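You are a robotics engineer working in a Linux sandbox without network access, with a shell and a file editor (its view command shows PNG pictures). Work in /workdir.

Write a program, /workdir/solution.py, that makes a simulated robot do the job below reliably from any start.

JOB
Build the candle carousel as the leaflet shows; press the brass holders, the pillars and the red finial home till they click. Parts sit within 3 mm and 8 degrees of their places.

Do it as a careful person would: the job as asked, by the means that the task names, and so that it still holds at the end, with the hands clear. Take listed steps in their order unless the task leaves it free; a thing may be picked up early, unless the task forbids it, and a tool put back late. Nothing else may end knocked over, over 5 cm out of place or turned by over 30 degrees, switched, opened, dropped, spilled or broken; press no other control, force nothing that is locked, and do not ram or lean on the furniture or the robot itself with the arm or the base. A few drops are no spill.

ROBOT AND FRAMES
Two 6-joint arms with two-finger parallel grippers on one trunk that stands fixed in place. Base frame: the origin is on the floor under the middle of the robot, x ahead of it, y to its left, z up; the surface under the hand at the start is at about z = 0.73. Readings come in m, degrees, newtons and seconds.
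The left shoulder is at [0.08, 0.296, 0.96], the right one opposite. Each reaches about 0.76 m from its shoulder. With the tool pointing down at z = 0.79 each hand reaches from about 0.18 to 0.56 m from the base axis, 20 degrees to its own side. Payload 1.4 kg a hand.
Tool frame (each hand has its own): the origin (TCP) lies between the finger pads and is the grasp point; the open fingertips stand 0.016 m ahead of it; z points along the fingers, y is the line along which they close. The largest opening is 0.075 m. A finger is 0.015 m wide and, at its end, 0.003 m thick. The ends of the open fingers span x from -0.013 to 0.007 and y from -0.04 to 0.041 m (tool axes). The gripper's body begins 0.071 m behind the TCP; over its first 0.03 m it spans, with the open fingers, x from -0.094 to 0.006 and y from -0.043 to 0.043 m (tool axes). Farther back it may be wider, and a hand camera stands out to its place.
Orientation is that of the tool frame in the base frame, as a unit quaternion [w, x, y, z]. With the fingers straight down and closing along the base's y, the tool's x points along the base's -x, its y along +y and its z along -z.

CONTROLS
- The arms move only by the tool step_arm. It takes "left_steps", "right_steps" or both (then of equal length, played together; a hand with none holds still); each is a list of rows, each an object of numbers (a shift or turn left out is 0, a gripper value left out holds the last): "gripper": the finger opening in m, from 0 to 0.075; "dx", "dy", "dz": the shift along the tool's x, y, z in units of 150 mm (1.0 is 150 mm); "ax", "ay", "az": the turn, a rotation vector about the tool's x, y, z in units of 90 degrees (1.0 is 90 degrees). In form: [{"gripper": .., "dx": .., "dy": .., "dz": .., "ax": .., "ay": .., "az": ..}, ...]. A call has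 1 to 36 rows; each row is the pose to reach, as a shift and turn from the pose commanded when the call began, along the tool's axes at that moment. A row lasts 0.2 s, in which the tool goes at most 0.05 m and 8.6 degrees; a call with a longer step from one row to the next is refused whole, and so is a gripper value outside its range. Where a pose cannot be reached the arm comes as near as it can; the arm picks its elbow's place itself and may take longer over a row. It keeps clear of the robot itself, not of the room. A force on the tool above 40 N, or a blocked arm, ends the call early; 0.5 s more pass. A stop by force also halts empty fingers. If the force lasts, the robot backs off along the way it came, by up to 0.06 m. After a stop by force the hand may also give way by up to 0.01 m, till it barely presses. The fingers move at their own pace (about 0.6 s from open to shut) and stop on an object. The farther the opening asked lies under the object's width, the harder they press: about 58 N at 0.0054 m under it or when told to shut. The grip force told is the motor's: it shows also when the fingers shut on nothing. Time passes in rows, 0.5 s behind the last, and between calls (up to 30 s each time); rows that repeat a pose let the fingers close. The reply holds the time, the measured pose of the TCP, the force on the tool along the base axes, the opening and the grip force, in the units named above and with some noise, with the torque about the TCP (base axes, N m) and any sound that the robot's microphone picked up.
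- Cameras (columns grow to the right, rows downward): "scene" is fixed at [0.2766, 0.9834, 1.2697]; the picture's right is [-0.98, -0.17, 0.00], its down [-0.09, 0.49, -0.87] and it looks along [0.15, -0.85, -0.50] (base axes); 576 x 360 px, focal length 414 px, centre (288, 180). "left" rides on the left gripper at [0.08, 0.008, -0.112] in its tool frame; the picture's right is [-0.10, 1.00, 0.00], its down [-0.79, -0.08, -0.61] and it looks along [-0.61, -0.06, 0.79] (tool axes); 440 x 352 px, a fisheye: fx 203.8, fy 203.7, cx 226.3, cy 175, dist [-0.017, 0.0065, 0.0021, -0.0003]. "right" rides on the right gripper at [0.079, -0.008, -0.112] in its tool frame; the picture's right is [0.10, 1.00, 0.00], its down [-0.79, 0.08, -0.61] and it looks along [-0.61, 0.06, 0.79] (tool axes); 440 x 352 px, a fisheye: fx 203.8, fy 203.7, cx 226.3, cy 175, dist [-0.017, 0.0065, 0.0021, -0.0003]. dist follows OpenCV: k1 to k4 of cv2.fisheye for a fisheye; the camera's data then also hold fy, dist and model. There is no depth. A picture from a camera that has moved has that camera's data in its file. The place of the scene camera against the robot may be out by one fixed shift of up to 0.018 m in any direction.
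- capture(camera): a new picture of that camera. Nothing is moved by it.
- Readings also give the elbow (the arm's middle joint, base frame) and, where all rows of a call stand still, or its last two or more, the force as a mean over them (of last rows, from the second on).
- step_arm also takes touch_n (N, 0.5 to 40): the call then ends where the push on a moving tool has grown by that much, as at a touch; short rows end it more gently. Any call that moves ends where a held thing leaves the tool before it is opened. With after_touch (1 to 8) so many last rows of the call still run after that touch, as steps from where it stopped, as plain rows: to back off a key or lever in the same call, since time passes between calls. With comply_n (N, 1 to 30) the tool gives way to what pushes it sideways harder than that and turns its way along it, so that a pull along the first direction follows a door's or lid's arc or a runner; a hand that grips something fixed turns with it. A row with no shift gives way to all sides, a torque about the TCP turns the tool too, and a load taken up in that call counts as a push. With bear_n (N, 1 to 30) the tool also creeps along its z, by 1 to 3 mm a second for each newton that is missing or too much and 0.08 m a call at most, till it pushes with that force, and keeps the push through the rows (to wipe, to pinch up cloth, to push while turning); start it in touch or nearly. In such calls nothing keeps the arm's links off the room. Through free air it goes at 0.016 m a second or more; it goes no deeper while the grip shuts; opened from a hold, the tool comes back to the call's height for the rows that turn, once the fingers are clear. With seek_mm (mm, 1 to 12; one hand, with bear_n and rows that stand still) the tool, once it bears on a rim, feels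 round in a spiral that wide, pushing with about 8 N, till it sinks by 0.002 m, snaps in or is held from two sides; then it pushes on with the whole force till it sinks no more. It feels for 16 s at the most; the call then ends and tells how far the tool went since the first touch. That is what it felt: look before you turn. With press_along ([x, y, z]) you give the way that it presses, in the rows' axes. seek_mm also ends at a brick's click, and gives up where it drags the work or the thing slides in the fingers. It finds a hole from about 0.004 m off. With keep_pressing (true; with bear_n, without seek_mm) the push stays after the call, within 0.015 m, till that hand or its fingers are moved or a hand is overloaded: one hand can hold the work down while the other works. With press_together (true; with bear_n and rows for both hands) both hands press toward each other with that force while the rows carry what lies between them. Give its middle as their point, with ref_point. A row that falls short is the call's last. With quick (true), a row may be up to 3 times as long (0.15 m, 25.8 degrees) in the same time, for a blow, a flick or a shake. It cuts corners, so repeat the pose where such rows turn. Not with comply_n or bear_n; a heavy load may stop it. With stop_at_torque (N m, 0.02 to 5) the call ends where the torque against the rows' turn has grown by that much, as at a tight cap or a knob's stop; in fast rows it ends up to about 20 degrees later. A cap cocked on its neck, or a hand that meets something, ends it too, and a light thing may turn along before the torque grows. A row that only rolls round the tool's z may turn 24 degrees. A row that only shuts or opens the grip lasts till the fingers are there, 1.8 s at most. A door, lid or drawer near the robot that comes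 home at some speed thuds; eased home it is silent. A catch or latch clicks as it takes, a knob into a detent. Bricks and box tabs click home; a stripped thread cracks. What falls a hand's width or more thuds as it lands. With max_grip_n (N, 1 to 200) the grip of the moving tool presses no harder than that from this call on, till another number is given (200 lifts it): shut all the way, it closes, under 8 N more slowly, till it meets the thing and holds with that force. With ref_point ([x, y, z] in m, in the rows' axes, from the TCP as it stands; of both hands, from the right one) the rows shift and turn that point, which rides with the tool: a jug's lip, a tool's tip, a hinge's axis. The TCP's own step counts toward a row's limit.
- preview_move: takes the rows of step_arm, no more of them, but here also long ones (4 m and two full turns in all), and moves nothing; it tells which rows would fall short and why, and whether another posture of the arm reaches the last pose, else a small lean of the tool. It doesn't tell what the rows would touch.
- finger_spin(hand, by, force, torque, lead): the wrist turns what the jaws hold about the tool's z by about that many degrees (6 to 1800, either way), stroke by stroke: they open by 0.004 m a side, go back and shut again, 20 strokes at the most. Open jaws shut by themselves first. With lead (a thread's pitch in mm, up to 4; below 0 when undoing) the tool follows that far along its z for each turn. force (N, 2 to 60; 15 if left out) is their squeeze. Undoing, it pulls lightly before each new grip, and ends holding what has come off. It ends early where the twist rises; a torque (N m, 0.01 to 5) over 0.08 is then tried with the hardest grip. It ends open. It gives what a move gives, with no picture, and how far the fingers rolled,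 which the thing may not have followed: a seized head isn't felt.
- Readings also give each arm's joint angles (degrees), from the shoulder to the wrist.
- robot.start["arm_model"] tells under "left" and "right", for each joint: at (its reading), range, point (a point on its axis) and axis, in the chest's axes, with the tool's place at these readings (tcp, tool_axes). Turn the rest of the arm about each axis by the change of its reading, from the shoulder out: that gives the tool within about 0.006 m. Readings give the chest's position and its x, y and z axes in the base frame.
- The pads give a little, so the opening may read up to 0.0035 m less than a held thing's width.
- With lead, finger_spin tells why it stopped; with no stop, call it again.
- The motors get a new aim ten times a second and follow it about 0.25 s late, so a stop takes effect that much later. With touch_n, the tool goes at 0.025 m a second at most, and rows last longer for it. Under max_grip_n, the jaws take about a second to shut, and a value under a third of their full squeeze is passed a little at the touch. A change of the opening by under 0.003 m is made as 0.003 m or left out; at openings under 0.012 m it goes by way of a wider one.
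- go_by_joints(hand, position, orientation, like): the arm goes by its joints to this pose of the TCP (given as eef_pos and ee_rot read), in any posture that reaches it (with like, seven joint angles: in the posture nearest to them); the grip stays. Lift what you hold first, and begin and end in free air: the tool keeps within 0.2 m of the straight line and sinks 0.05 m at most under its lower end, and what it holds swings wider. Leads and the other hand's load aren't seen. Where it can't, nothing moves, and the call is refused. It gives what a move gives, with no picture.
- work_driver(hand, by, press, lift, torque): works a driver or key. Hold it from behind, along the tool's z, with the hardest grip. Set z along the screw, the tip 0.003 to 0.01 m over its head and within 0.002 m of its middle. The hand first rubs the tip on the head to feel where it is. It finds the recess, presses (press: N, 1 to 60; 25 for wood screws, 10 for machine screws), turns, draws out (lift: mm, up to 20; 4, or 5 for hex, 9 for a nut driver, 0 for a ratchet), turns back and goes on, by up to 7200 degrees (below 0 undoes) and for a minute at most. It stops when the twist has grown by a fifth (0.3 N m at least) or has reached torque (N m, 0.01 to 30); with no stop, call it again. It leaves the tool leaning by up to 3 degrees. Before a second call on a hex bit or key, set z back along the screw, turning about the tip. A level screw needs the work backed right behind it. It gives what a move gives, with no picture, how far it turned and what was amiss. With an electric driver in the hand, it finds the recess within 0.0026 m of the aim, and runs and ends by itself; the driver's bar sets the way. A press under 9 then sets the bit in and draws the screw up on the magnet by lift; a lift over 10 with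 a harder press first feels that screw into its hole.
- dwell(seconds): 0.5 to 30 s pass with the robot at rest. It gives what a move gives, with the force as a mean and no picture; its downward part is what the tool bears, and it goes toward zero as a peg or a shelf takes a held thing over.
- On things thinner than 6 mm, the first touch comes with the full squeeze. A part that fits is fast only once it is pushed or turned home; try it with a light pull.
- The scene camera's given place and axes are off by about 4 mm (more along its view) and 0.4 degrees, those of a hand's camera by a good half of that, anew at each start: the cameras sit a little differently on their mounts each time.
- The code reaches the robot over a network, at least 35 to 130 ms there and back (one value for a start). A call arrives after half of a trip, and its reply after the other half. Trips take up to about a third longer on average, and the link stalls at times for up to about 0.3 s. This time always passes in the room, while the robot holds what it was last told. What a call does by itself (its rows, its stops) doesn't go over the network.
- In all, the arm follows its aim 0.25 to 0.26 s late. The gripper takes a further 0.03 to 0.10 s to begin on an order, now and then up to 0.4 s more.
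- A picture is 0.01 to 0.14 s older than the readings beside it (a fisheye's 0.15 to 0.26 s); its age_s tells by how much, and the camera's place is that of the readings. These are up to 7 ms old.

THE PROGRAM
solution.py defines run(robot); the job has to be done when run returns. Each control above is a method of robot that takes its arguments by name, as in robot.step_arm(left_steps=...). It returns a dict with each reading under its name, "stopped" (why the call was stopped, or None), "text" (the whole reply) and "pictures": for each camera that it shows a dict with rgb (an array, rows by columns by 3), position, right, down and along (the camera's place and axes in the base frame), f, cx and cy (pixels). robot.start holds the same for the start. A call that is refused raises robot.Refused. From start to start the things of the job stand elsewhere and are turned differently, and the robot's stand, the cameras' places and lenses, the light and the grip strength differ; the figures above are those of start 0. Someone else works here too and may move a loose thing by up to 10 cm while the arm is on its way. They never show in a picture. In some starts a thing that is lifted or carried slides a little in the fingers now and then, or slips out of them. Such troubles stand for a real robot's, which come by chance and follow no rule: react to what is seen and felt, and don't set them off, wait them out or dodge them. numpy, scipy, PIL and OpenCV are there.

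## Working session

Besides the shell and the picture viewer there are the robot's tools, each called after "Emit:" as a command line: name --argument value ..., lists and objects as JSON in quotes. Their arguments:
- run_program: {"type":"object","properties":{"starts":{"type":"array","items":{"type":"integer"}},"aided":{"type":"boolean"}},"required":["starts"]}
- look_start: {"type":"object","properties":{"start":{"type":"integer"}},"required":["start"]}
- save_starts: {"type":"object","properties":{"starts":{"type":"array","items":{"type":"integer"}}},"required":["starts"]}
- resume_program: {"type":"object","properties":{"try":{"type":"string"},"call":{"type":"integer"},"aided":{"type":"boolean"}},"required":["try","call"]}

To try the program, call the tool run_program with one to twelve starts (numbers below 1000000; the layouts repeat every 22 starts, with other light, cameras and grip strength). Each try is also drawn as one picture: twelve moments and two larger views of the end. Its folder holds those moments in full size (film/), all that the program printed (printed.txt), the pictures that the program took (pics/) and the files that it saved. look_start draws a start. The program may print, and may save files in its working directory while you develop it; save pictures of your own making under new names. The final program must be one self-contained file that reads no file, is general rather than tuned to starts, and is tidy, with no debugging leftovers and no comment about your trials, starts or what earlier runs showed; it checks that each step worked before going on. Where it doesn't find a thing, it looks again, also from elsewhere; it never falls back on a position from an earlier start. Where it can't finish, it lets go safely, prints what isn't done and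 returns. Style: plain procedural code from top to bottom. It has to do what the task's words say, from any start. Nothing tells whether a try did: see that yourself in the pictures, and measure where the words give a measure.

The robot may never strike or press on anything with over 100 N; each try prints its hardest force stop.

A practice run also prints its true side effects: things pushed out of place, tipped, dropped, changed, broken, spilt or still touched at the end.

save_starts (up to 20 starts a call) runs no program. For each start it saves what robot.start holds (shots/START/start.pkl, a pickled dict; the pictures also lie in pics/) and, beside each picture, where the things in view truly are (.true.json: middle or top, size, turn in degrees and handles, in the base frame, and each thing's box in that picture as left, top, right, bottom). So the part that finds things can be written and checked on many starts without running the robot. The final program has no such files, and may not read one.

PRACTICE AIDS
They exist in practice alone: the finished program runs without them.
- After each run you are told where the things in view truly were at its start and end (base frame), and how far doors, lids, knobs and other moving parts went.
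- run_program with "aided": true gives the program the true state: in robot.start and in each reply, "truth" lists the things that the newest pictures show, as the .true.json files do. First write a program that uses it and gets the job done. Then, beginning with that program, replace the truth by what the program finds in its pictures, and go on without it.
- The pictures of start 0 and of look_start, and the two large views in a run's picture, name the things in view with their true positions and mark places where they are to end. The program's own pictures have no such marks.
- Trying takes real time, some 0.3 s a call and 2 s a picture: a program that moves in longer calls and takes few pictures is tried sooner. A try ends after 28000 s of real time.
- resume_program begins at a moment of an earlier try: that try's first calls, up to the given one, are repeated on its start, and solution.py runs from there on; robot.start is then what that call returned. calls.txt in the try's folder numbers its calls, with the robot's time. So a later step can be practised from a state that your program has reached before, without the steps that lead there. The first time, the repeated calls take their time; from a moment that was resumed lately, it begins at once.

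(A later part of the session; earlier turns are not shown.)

```bash
cd /workdir; cat src/10_math.py src/20_model.py src/30_vision.py
```

```text
"""Builds the candle carousel from its kit with two soft arms and their hand cameras.

Every picture is matched against a model of the kit, which tells where the camera, and so the hand, truly is.
Parts are found by colour and measured by their edges. Lengths are in metres unless a table says mm.
"""
import functools

import cv2
import numpy as np
from scipy.linalg import block_diag
from scipy.spatial.transform import Rotation

# ---------------------------------------------------------------- poses

UP = np.array([0., 0., 1.])
RNG = np.random.default_rng(0)
WORLD = {}  # the things, by name
ARM = {}  # what is known of each arm


def norm(v):
    return np.linalg.norm(v, axis=-1)


def unit(v):
    return v / (norm(v)[..., None] + 1e-12)


def turn(v):
    return Rotation.from_rotvec(v).as_matrix()


def rotvec(R):
    return Rotation.from_matrix(R).as_rotvec()


def angle(a, b):
    return np.degrees(np.arccos(np.clip(np.sum(unit(a) * unit(b), -1), -1, 1)))


def pose(o=(0, 0, 0), R=np.eye(3)):
    o, R = np.asarray(o, float), np.asarray(R, float)
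    T = np.zeros(np.broadcast_shapes(o.shape[:-1], R.shape[:-2]) + (4, 4))
    T[..., :3, :3], T[..., :3, 3], T[..., 3, 3] = R, o, 1
    return T


def spin(axis, a):
    """Poses that turn by the angles a about the x, y or z axis (0, 1 or 2)."""
    a = np.asarray(a, float)
    i, j = (axis + 1) % 3, (axis + 2) % 3
    T = pose(np.zeros(a.shape + (3,)))
    T[..., i, i] = T[..., j, j] = np.cos(a)
    T[..., j, i], T[..., i, j] = np.sin(a), -np.sin(a)
    return T


def inv(T):
    R = np.swapaxes(T[..., :3, :3], -1, -2)
    return pose(-(R @ T[..., :3, 3:])[..., 0], R)


def apply(T, X):
    return np.asarray(X, float) @ np.swapaxes(T[..., :3, :3], -1, -2) + (T[..., None, :3, 3] if T.ndim > 2 else T[:3, 3])


def moved(T, x):
    """T shifted by x[:3] and turned by x[3:] about its own origin, in world axes."""
    return pose(T[:3, 3] + x[:3], turn(x[3:]) @ T[:3, :3])


def change(T0, T1):
    return np.r_[T1[:3, 3] - T0[:3, 3], rotvec(T1[:3, :3] @ T0[:3, :3].T)]


def aligned(a, b):
    """The smallest turn that takes the direction a to b."""
    return turn(unit(np.cross(a, b) + 1e-9) * np.radians(angle(a, b)))


def spread(shift, rotation):
    """A pose covariance from standard deviations in mm and degrees."""
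    return np.diag(np.r_[np.broadcast_to(shift, 3) / 1000, np.radians(np.broadcast_to(rotation, 3))] ** 2)


# ---------------------------------------------------------------- arm kinematics

SIDE = {'left': 1, 'right': -1}
OTHER = {'left': 'right', 'right': 'left'}
SHOULDER = {hand: np.array([.06, .3 * side, .96]) for hand, side in SIDE.items()}
LOW = np.radians([-120, -80, 30, -85, -84, -114])
HIGH = np.radians([120, 112, 165, 85, 84, 114])
LINKS = [(0, 0, 0), (.02, 0, 0), (0, 0, .264), (-.06, 0, .245), (0, 0, .074), (0, 0, 0)]
AXES = [2, 1, 1, 1, 0, 2]
TCP = np.array([.044, 0, .1663])


def shoulder(hand):
    return SHOULDER[hand] + ARM[hand]['error'][6:9]


def chain(hand, q):
    """The frames of the six joints and of the tool."""
    T, frames = pose(shoulder(hand)), []
    for j in range(6):
        T = T @ pose(LINKS[j]) @ spin(AXES[j], q[..., j])
        frames.append(T)
    return frames + [T @ pose(TCP)]


def forward(hand, q):
    return chain(hand, q)[-1]


def jacobian(hand, q, point):
    frames = chain(hand, q)
    axes = np.array([T[:3, a] for T, a in zip(frames, AXES)])
    return np.vstack([np.cross(axes, point - np.array([T[:3, 3] for T in frames[:6]])).T, axes.T])


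def inverse(hand, T):
    """Joint angles for tool poses; where the arm is too short, its elbow is straight and beyond the limit."""
    w = T[..., :3, 3] - T[..., :3, :3] @ TCP - shoulder(hand)
    q1 = np.arctan2(w[..., 1], w[..., 0])
    M = spin(2, -q1) @ T
    pitch = np.arctan2(-M[..., 2, 2], M[..., 0, 2]) + np.pi / 2
    x = np.hypot(w[..., 0], w[..., 1]) - .02 - .074 * np.sin(pitch)
    z = w[..., 2] - .074 * np.cos(pitch)
    upper, lower = .264, np.hypot(.06, .245)
    c = (x * x + z * z - upper ** 2 - lower ** 2) / (2 * upper * lower)
    bend = np.arccos(np.clip(c, -1, 1))
    q2 = np.arctan2(x, z) - np.arctan2(lower * np.sin(bend), upper + lower * np.cos(bend))
    q3 = bend + np.arctan2(.06, .245)
    q5 = np.arcsin(np.clip(-M[..., 1, 2], -1, 1))
    return np.stack([q1, q2, q3, pitch - q2 - q3, q5, np.arctan2(M[..., 1, 0], M[..., 1, 1])], -1)


def leeway(q):
    """Degrees to the nearest joint limit."""
    return np.degrees(np.minimum(q - LOW, HIGH - q).min(-1))


def pointing(point, yaw, tilt):
    """The tool pose whose fingers lean `tilt` degrees from straight down toward the bearing `yaw`."""
    return pose(point) @ spin(2, np.radians(yaw)) @ spin(1, np.radians(180 - np.asarray(tilt)))


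def bearing(hand, point):
    return np.degrees(np.arctan2(point[1] - shoulder(hand)[1], point[0] - shoulder(hand)[0]))


# ---------------------------------------------------------------- the kit (mm)

# log(red / green), log(green / blue) and log brightness of each material against the mat, and how much its hue, warmth and brightness vary
MATERIALS = {'mat': (0, 0, 0, .015, .05, .25), 'table': (.34, .26, -.3, .035, .09, .3), 'base': (.3, .06, -.3, .02, .06, .2),
             'rack': (.14, .17, .05, .022, .06, .3), 'wood': (.44, .52, -.55, .03, .09, .25), 'brass': (.3, .72, -.6, .075, .1, .42),
             'red': (1.15, .15, -.9, .1, .13, .36), 'green': (-.39, .59, -1, .09, .09, .25), 'white': (.06, -.01, .1, .022, .04, .3),
             'steel': (.17, .06, -.3, .018, .05, .25), 'room': (.3, .2, -.9, .1, .2, .6)}


def lathe(colour, profile, at=(0, 0, 0), holes=(), role='seen'):
    """A turned body from its (radius, height) profile; holes are (x, y, z, radius), and those at z = 0 face down."""
    P = np.array(profile, float) / 1000
    solids = [(max(a[0], b[0]), a[1], b[1]) for a, b in zip(P[:-1], P[1:]) if b[1] > a[1] + .001]
    return dict(colour=colour, profile=P, T=pose(np.array(at) / 1000), holes=np.reshape(holes, (-1, 4)) / 1000, role=role, solids=solids,
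                middle=UP * (P[:, 1].min() + P[:, 1].max()) / 2, reach=np.hypot(P[:, 0].max(), np.ptp(P[:, 1]) / 2))


def block(colour, size, at=(0, 0, 0), holes=(), role='seen'):
    """A box that stands on the point `at`."""
    size = np.array(size) / 1000
    return dict(colour=colour, size=size, T=pose(np.array(at) / 1000), holes=np.reshape(holes, (-1, 4)) / 1000, role=role,
                middle=UP * size[2] / 2, reach=norm(size) / 2)


def plate(colour, half, T):
    """A flat convex blade from the corners on its y > 0 side."""
    corners = np.array([(x, -y, 0) for x, y in half] + [(x, y, 0) for x, y in half[::-1]]) / 1000
    return dict(colour=colour, corners=corners, T=T, holes=(), role='thin', middle=corners.mean(0), reach=norm(corners - corners.mean(0)).max())


def disc(radius, low, high):
    return [(0, low), (radius, low), (radius, high), (0, high)]


MAT = .742
TABLE = .73
HOLDER_HOLES = [(61, 61), (61, -61), (-61, 61), (-61, -61)]
PILLAR_HOLES = [(0, 66), (0, -66)]
FIR_HOLES = [(31 * np.cos(a), 31 * np.sin(a)) for a in np.radians([60, 180, 300])]
SHAPES = {
    'kit': [block('mat', (340, 800, 12), (-20, 0, -12)),
            block('table', (800, 1100, 30), (165, -105, -42), role='backdrop'),
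            block('room', (400, 1100, 70), (375, -105, -12), role='solid'),
            block('room', (400, 1100, 330), (405, -105, -12), role='solid'),
            block('room', (1600, 200, 1000), (-200, -685, -100), role='solid'),
            block('rack', (30, 220, 12), (-135, 260, 0), [(0, y, 12, 4.7) for y in (-90, -30, 30, 90)]),
            block('rack', (30, 160, 12), (-70, -230, 0), [(0, y, 12, 3.25) for y in (-60, 0, 60)]),
            block('rack', (30, 220, 15), (-145, -260, 0)),
            block('rack', (30, 105, 14), (25, -197.5, 0)),
            block('rack', (60, 60, 20), (25, -330, 0), [(0, 0, 20, 4.7)]),
            block('rack', (44, 10, 12.5), (118, -195, 0)),
            block('rack', (44, 10, 12.5), (118, -285, 0))],
    'base': [lathe('base', disc(107.6, 2.6, 20), holes=[(x, y, 20, 4.2) for x, y in HOLDER_HOLES + PILLAR_HOLES]),
             lathe('brass', disc(9.8, 19, 29.7))],
    'holder': [lathe('brass', [(0, 0), (2.3, 0), (3.7, 1.7), (3.7, 9.2), (14.8, 9.2), (14.8, 12.2), (10.7, 12.2), (10.7, 28), (7.8, 28), (7.8, 12.2), (0, 12.2)])],
    'pillar': [lathe('wood', [(0, 0), (2.3, 0), (3.9, 1.7), (3.9, 11), (9, 11), (9, 25), (7.6, 29.5), (9, 34), (7.6, 39.5), (8.5, 44), (8.5, 94),
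                              (7.6, 99), (9, 104), (7.6, 109), (9, 113), (9, 126), (2.5, 126), (2.5, 136), (1, 140), (0, 140)])],
    'turntable': [lathe('white', disc(48.2, 26.6, 34), holes=[(x, y, 34, 3) for x, y in FIR_HOLES]),
                  lathe('steel', [(0, 0), (.8, 0), (3.9, 4.5), (3.9, 30), (3.5, 30), (3.5, 146), (2, 146), (2, 184.5), (1, 186), (0, 186)])],
    'fir': [lathe('green', [(0, 16), (13, 16), (13, 25), (8.3, 32), (10.5, 32), (10.5, 37), (6, 45), (7.3, 45), (7.3, 47.5), (.6, 60), (0, 60)]),
            lathe('wood', [(0, 0), (1.2, 0), (2.5, 1.5), (2.5, 7), (6.5, 7), (6.5, 16), (0, 16)])],
    'candle': [lathe('red', [(0, 0), (7, 0), (7, 57.7), (1.8, 65), (0, 65)])],
    'crossbar': [block('red', (24, 160, 10.3), holes=[(0, -66, 10.3, 3.1), (0, 0, 10.3, 4.1), (0, 66, 10.3, 3.1)])],
    'fan': [lathe('wood', disc(15, 0, 31), holes=[(0, 0, 31, 2.45), (0, 0, 0, 2.45)]), lathe('rack', disc(93, 4, 14.5), role='solid')]
    + [plate('rack', [(14, 4.6), (81.1, 17.1), (93, 10.2)], spin(2, a) @ pose(UP * .011) @ spin(0, .422)) for a in np.radians(range(0, 360, 36))],
    'finial': [lathe('red', [(0, 0), (9.8, 0), (9.8, 13), (5.1, 19.2), (.7, 30), (0, 30)], holes=[(0, 0, 0, 2.3)])],
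}


def add(name, T, parent=None):
    """Enters a thing, or its new pose T; it rides on its parent, which is a thing or a hand."""
    thing = WORLD.setdefault(name, dict(kind=name.split()[0], views=[], seated=False, troubles=0))
    thing.update(T=T if parent is None else inv(where(parent)) @ T, parent=parent)


def where(name):
    if name in SIDE:
        return ARM[name]['T']
    thing = WORLD[name]
    return thing['T'] if thing['parent'] is None else where(thing['parent']) @ thing['T']


def put(name, T):
    add(name, T, WORLD[name]['parent'])


def family(name):
    """The thing and all that it rides on."""
    return [name] + (family(WORLD[name]['parent']) if name in WORLD and WORLD[name]['parent'] else [])


def bodies(roles, without=()):
    found = []
    for name, thing in WORLD.items():
        T, names = where(name), family(name)
        if not set(names) & set(without):
            found += [dict(b, T=T @ b['T'], names=names) for b in SHAPES[thing['kind']] if b['role'] in roles]
    return found


# ---------------------------------------------------------------- cameras

VISIBLE = ('seen', 'thin', 'backdrop')


def project(view, X, T=None):
    T = view['T'] if T is None else T
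    Y = (X - T[:3, 3]) @ T[:3, :3]
    r = np.hypot(Y[..., 0], Y[..., 1]) + 1e-12
    t = np.arctan2(r, Y[..., 2])
    return Y[..., :2] * (t * np.polyval(view['lens'], t * t) / r)[..., None] * view['f'] + view['centre']


def rays(view, uv):
    xy = (np.asarray(uv, float) - view['centre']) / view['f']
    t = d = norm(xy) + 1e-12
    for _ in range(5):
        t = d / np.polyval(view['lens'], t * t)
    return np.concatenate([xy * (np.sin(t) / d)[..., None], np.cos(t)[..., None]], -1) @ view['T'][:3, :3].T


def lookup(image, uv):
    flat = uv.reshape(len(uv), -1, 2).astype(np.float32)
    return cv2.remap(image, flat, None, cv2.INTER_LINEAR, borderMode=cv2.BORDER_REPLICATE).reshape(uv.shape[:-1] + image.shape[2:])


def develop(picture):
    """A view: the picture with its lens, its log colours and the mask of its usable pixels."""
    image = np.ascontiguousarray(picture['rgb'][..., :3]).astype(np.float32)
    log = np.log(cv2.GaussianBlur(image, (0, 0), .6) + 10)
    y, x = np.mgrid[:image.shape[0], :image.shape[1]]
    mask = (np.hypot(x - picture['cx'], y - picture['cy']) < 206) & (x > 4) & (x < image.shape[1] - 5) & (y > 4) & (y < 223)
    return dict(image=image, colours=np.dstack([log[..., 0] - log[..., 1], log[..., 1] - log[..., 2], log.mean(2)]),
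                mask=mask.astype(np.uint8), f=np.array([picture['f'], picture['fy']]), centre=np.array([picture['cx'], picture['cy']]),
                lens=np.r_[picture['dist'][::-1], 1])


def hide(view, X, border):
    """Takes the hull of the points X out of the view's mask."""
    X = X[(X - view['T'][:3, 3]) @ view['T'][:3, 2] > .005]
    if len(X):
        hull = cv2.convexHull(project(view, X).round().astype(np.int32))
        cv2.fillConvexPoly(view['mask'], hull, 0)
        cv2.polylines(view['mask'], [hull], True, 0, 2 * border - 1)


# ---------------------------------------------------------------- the model's edges in a picture

def hit(body, eye, D):
    """Distance along the unit rays D at which they enter the body."""
    T, t = body['T'], np.full(len(D), np.inf)
    m = apply(T, body['middle']) - eye
    near = np.nonzero(m @ m - np.maximum(D @ m, 0) ** 2 < body['reach'] ** 2)[0]
    if not len(near):
        return t
    e, d = (eye - T[:3, 3]) @ T[:3, :3], D[near] @ T[:3, :3]
    with np.errstate(all='ignore'):
        if 'size' in body:
            t0, t1 = (body['middle'] - body['size'] / 2 - e) / d, (body['middle'] + body['size'] / 2 - e) / d
            enter = np.minimum(t0, t1).max(1)
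            t[near] = np.where((enter < np.maximum(t0, t1).min(1)) & (enter > 0), enter, np.inf)
            return t
        if 'corners' in body:
            s, C = -e[2] / d[:, 2], body['corners']
            inward = np.cross(UP, np.roll(C, -1, 0) - C)
            t[near] = np.where((s > 0) & ((e + s[:, None] * d) @ inward.T > (C * inward).sum(1)).all(1), s, np.inf)
            return t
        r0, z0 = body['profile'][:-1].T
        dr, dz = np.diff(body['profile'], axis=0).T
        dx, dy, dw = d.T[:, :, None]
        flat = np.abs(dz) < 1e-6
        k = dr / np.where(flat, 1, dz)
        q = r0 + k * (e[2] - z0)
        A, B, C = dx * dx + dy * dy - (k * dw) ** 2, e[0] * dx + e[1] * dy - q * k * dw, e[0] ** 2 + e[1] ** 2 - q * q
        s = np.where(flat, (z0 - e[2]) / dw, (-B - np.sign(dz) * np.sqrt(B * B - A * C)) / A)
        f = np.where(flat, (np.hypot(e[0] + s * dx, e[1] + s * dy) - r0) / dr, (e[2] + s * dw - z0) / dz)
        t[near] = np.where((f >= 0) & (f <= 1) & (s > 0), s, np.inf).min(1)
    return t


def cast(scene, eye, D):
    t = np.stack([hit(body, eye, D) for body in scene])
    return t.min(0), np.where(np.isfinite(t.min(0)), t.argmin(0), -1)


def edge_rows(X, tangent, outward, kind):
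    return np.column_stack([X, np.broadcast_to(tangent, X.shape), np.broadcast_to(outward, X.shape), np.broadcast_to(kind, len(X))])


def fractions(length, step, least=1):
    n = max(least, int(length / step))
    return (np.arange(n)[:, None] + .5) / n


def ring(radius, step):
    a = 2 * np.pi * fractions(2 * np.pi * radius, step, 10)[:, 0]
    return np.stack([np.cos(a), np.sin(a), 0 * a], 1), np.stack([-np.sin(a), np.cos(a), 0 * a], 1)


def block_outline(body, e, step):
    rows, axis, half = [np.zeros((0, 10))], np.eye(3), body['size'] / 2
    for i, j, k in ((0, 1, 2), (1, 2, 0), (2, 0, 1)):
        for a, b in ((1, 1), (1, -1), (-1, 1), (-1, -1)):
            p = body['middle'] + a * half[j] * axis[j] + b * half[k] * axis[k]
            faces = int(a * (e - p)[j] > 0) + int(b * (e - p)[k] > 0)
            if faces:
                along = 2 * fractions(2 * half[i], step * (2 if half[i] > .15 else 1)) - 1
                rows.append(edge_rows(p + along * half[i] * axis[i], axis[i], a * axis[j] + b * axis[k], faces - 1))
    return rows


def lathe_outline(body, e, step):
    rows, P = [np.zeros((0, 10))], body['profile']
    d = np.diff(P, axis=0)
    N = unit(np.stack([d[:, 1], -d[:, 0]], 1))
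    for i, (r, z) in enumerate(P[:-1]):
        if i and r > 0:
            U, tangent = ring(r, step)
            sight = np.stack([U @ e - r, np.full(len(U), e[2] - z)], 1)
            before, after, m = sight @ N[i - 1] > 0, sight @ N[i] > 0, N[i - 1] + N[i]
            rim = (before != after) & (d[i - 1, 0] * d[i, 1] > d[i - 1, 1] * d[i, 0])
            keep = rim | (before & after & (N[i - 1] @ N[i] < .5))
            rows.append(edge_rows(r * U + z * UP, tangent, m[0] * U + m[1] * UP, 1 - rim)[keep])
        if N[i, 0] > 1e-3 and norm(d[i]) > step / 2:
            cosine = (r - N[i, 1] * (e[2] - z) / N[i, 0]) / (np.hypot(e[0], e[1]) + 1e-9)
            S = P[i] + fractions(norm(d[i]), step) * d[i]
            for side in (-1, 1) if abs(cosine) < 1 else ():
                a = np.arctan2(e[1], e[0]) + side * np.arccos(cosine)
                U = np.array([np.cos(a), np.sin(a), 0])
                rows.append(edge_rows(S[:, :1] * U + S[:, 1:] * UP, unit(d[i, 0] * U + d[i, 1] * UP), N[i, 0] * U + N[i, 1] * UP, 0))
    return rows


def plate_outline(body, e, step):
    C = body['corners']
    return [edge_rows(a + d * fractions(norm(d), 2 * step), unit(d), np.cross(d, UP), 0) for a, d in zip(C[:-1], np.diff(C, axis=0))]


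def outline(body, eye, step):
    """Rows of place, tangent, outward direction and kind (0 silhouette, 1 crease, 2 hole) along a body's edges."""
    T = body['T']
    e = (eye - T[:3, 3]) @ T[:3, :3]
    rows = (block_outline if 'size' in body else lathe_outline if 'profile' in body else plate_outline)(body, e, step)
    for x, y, z, r in body['holes']:
        if (e[2] > z) == (z > 0):
            U, tangent = ring(r, min(step, .002))
            rows.append(edge_rows(r * U + [x, y, z], tangent, U, 2))
    rows = np.vstack(rows)
    return np.column_stack([apply(T, rows[:, :3]), rows[:, 3:6] @ T[:3, :3].T, rows[:, 6:9] @ T[:3, :3].T, rows[:, 9]])


def edges(view, scene, chosen, pixels=3.):
    """The visible edge points of the chosen bodies, with the colour step expected across each."""
    eye, rows = view['T'][:3, 3], []
    for i in chosen:
        found = outline(scene[i], eye, pixels * max(norm(apply(scene[i]['T'], scene[i]['middle']) - eye), .1) / view['f'][0])
        rows.append(np.column_stack([found, np.full(len(found), i)]))
    rows = np.vstack(rows)
    u, v = np.clip(project(view, rows[:, :3]).round().astype(int), 0, np.array(view['mask'].shape[::-1]) - 1).T
    rows = rows[view['mask'][v, u] > 0]
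    X, kind, body = rows[:, :3], rows[:, 9], rows[:, 10].astype(int)
    side = unit(np.cross(X - eye, rows[:, 3:6]))
    side *= np.where((side * rows[:, 6:9]).sum(1) < 0, -1, 1)[:, None]
    t, behind = cast(scene, eye, unit(unit(X - eye) + side * (kind == 0)[:, None] * .3 / view['f'][0]))
    colours = np.array([MATERIALS[b['colour']][:3] for b in scene] + [MATERIALS['room'][:3]], float)
    want = colours[behind] - colours[body]
    want[kind == 1], want[kind == 2] = 0, (0, 0, 2)
    keep = t > norm(X - eye) - .001
    return dict(X=X[keep], side=side[keep], want=want[keep], body=body[keep], kind=kind[keep])


def geometry(view, edge):
    """Each edge point's pixel, its normal in the picture, and the shift along that normal for a shift of the point."""
    X = edge['X']
    uv = project(view, X)
    J = (project(view, X[:, None] + 1e-5 * np.eye(3)) - uv[:, None]) / 1e-5
    normal = unit(np.einsum('ni,nij->nj', np.cross(edge['side'], unit(X - view['T'][:3, 3])), J)[:, ::-1] * [1, -1])
    gain = np.einsum('nij,nj->ni', J, normal)
    sign = np.sign((gain * edge['side']).sum(1))[:, None]
    return uv, normal * sign, gain * sign


def likeness(step, want):
    """How much a colour step looks like the expected one, from 0 to 1."""
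    want, step = want * [1, 1, .35], step * [1, 1, .5]
    size, plain = norm(want), .6 * norm(step)
    s = np.where(size > .2, np.maximum((step * want).sum(-1) / (size + 1e-6), .35 * plain), plain)
    return s * s / (s * s + .07 ** 2 + (.15 * size) ** 2)


def search(view, edge, sigma):
    """For each edge point: the offset in pixels of the picture's best edge along the normal, its quality, and the gain."""
    if not len(edge['X']):
        return np.zeros(0), np.zeros(0), np.zeros((0, 3))
    uv, normal, gain = geometry(view, edge)
    n = 2 * int(np.ceil(2.5 * sigma) + 3)
    d = np.arange(-n, n + 1) / 2
    P, beside = uv[:, None] + d[:, None] * normal[:, None], .8 * (normal[:, ::-1] * [1, -1])[:, None]
    F = (lookup(view['colours'], P + beside) + lookup(view['colours'], P - beside)) / 2
    C = lookup(view['image'], P + beside) + lookup(view['image'], P - beside) + lookup(view['image'], P)
    G = norm(C[:, 4:] - C[:, :-4] + C[:, 3:-1] - C[:, 1:-3])
    peak = np.pad((G[:, 1:-1] >= G[:, :-2]) & (G[:, 1:-1] > G[:, 2:]), ((0, 0), (1, 1)))
    quality = likeness(F[:, 4:] - F[:, :-4], edge['want'][:, None]) * peak * (lookup(view['mask'], P[:, 2:-2]) > 0)
    k = np.clip((quality * np.exp(-.5 * (d[2:-2] / sigma) ** 2)).argmax(1), 1, len(d) - 6)
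    i = np.arange(len(k))
    a, b, c = G[i, k - 1], G[i, k], G[i, k + 1]
    return d[k + 2] + .5 * np.clip(.5 * (a - c) / (a - 2 * b + c - 1e-6), -.5, .5), quality[i, k], gain


def twist(gain, X, T):
    return np.hstack([gain, np.cross(X - T[:3, 3], gain)])


def solve(J, d, quality, sigma, prior, offset):
    """The robust step x that explains the edge offsets d = J x, and its covariance; the estimate is `offset` from its prior."""
    x = np.zeros(len(prior))
    for _ in range(4):
        w = quality / (1 + ((d - J @ x) / (.4 * sigma)) ** 2) / sigma ** 2
        cov = np.linalg.inv(J.T @ (w[:, None] * J) + prior)
        x = cov @ (J.T @ (w * d) - prior @ offset)
    return x, cov


def scatter(pairs, cov, pivot=None):
    """Tries many moves drawn from cov, of the camera or else of the edges about a pivot; returns the best."""
    cases, root = [], np.linalg.cholesky(cov)
    for view, edge in pairs:
        use = RNG.permutation(np.nonzero(norm(edge['want'] * [1, 1, .35]) > .2)[0])[:300]
        if len(use):
            uv, normal, _ = geometry(view, edge)
            X, T = edge['X'][use], view['T'] if pivot is None else pivot
            flow = np.stack([project(view, X + 1e-5 * (x[:3] + np.cross(x[3:], X - T[:3, 3]))) - uv[use] for x in np.eye(6)]) / 1e-5
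            cases.append((view, uv[use], normal[use], edge['want'][use], root.T @ flow.reshape(6, -1) * (-1 if pivot is None else 1)))
    z = np.vstack([np.zeros(6), RNG.standard_normal((2000, 6))])
    for gap, shrink in ((4, .35), (3, .18), (2, .08), (1.5, 0)) if cases else ():
        scores = []
        for view, uv, normal, want, flow in cases:
            F, P = cv2.GaussianBlur(view['colours'], (0, 0), gap / 2), uv + (z @ flow).reshape(len(z), -1, 2)
            scores.append(np.where(lookup(view['mask'], P) > 0, likeness(lookup(F, P + gap * normal) - lookup(F, P - gap * normal), want), .3))
        best = z[np.argsort(.002 * (z * z).sum(1) - np.hstack(scores).mean(1))[:16]]
        z = np.vstack([best, np.repeat(best, 25, 0) + shrink * RNG.standard_normal((400, 6))])
    return root @ z[0]


def locate(view, cov, base_cov):
    """Refines the camera's pose against the kit and what is built, and with it the pose of the loose base."""
    start, base = view['T'], where('base')
    prior = np.linalg.inv(np.block([[cov, np.zeros((6, 6))], [np.zeros((6, 6)), base_cov]]))
    scene = bodies(VISIBLE)
    chosen = [i for i, b in enumerate(scene) if b['role'] != 'backdrop' and 'kit' in b['names']]
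    if np.trace(cov[3:, 3:]) > np.radians(.5) ** 2:
        view['T'] = moved(start, scatter([(view, edges(view, scene, chosen, 4))], 2 * cov))
    for sigma in (3, 1.5, 1):
        edge = edges(view, scene, chosen)
        d, quality, gain = search(view, edge, sigma)
        on_base = np.array(['base' in b['names'] for b in scene])[edge['body'], None]
        J = np.hstack([-twist(gain, edge['X'], view['T']), twist(gain, edge['X'], where('base')) * on_base])
        x, left = solve(J, d, quality, sigma, prior, np.r_[change(start, view['T']), change(base, where('base'))])
        view['T'] = moved(view['T'], x[:6])
        put('base', moved(where('base'), x[6:]))
        scene = bodies(VISIBLE)
    view['cov'], view['fit'] = left[:6, :6], np.sum(quality * (np.abs(d - J @ x) < 1)) / (len(d) + 20)


def fit(free, views, wide=False):
    """Refines the poses of things together; `free` tells the covariance of each, and may also name the hand of a fresh view.
    Returns the share of the first thing's edges that were found."""
    cameras = {view['hand']: view for view in views if view['hand'] in free}
    start = {key: cameras[key]['T'] if key in cameras else WORLD[key]['T'] for key in free}
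    prior, first = np.linalg.inv(block_diag(*free.values())), next(iter(free))
    for sigma in (None, 2.5, 1.5, 1, 1)[0 if wide else 1:]:
        scene, now = bodies(VISIBLE), {key: cameras[key]['T'] if key in cameras else where(key) for key in free}
        chosen = [i for i, b in enumerate(scene) if b['names'][0] in (free if sigma else [first])]
        pairs = [(view, edges(view, scene, chosen, 2)) for view in views]
        if sigma is None:
            put(first, moved(now[first], scatter(pairs, free[first], now[first])))
            continue
        rows = []
        for view, edge in pairs:
            d, quality, gain = search(view, edge, sigma)
            rides = [np.array([key in b['names'] for b in scene])[edge['body']] - 1. * (key == view['hand']) for key in free]
            own = np.array([b['names'][0] == first for b in scene])[edge['body']] & (edge['kind'] != 1)
            rows.append((d, quality * np.where(edge['kind'] == 1, .3, 1), own, np.hstack([twist(gain, edge['X'], now[key]) * r[:, None] for key, r in zip(free, rides)])))
        d, quality, own, J = [np.concatenate(a) for a in zip(*rows)]
        offset = [change(start[key] if key in cameras else now[key] @ inv(WORLD[key]['T']) @ start[key], now[key]) for key in free]
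        x, _ = solve(J, d, quality, sigma, prior, np.concatenate(offset))
        for key, step in sorted(zip(free, x.reshape(-1, 6)), key=lambda item: -len(family(item[0]))):
            if key in cameras:
                cameras[key]['T'] = moved(now[key], step)
                follow(key, cameras[key])
            else:
                put(key, moved(now[key], step))
    return np.sum((quality * (np.abs(d - J @ x) < 1))[own]) / (own.sum() + 3)
```

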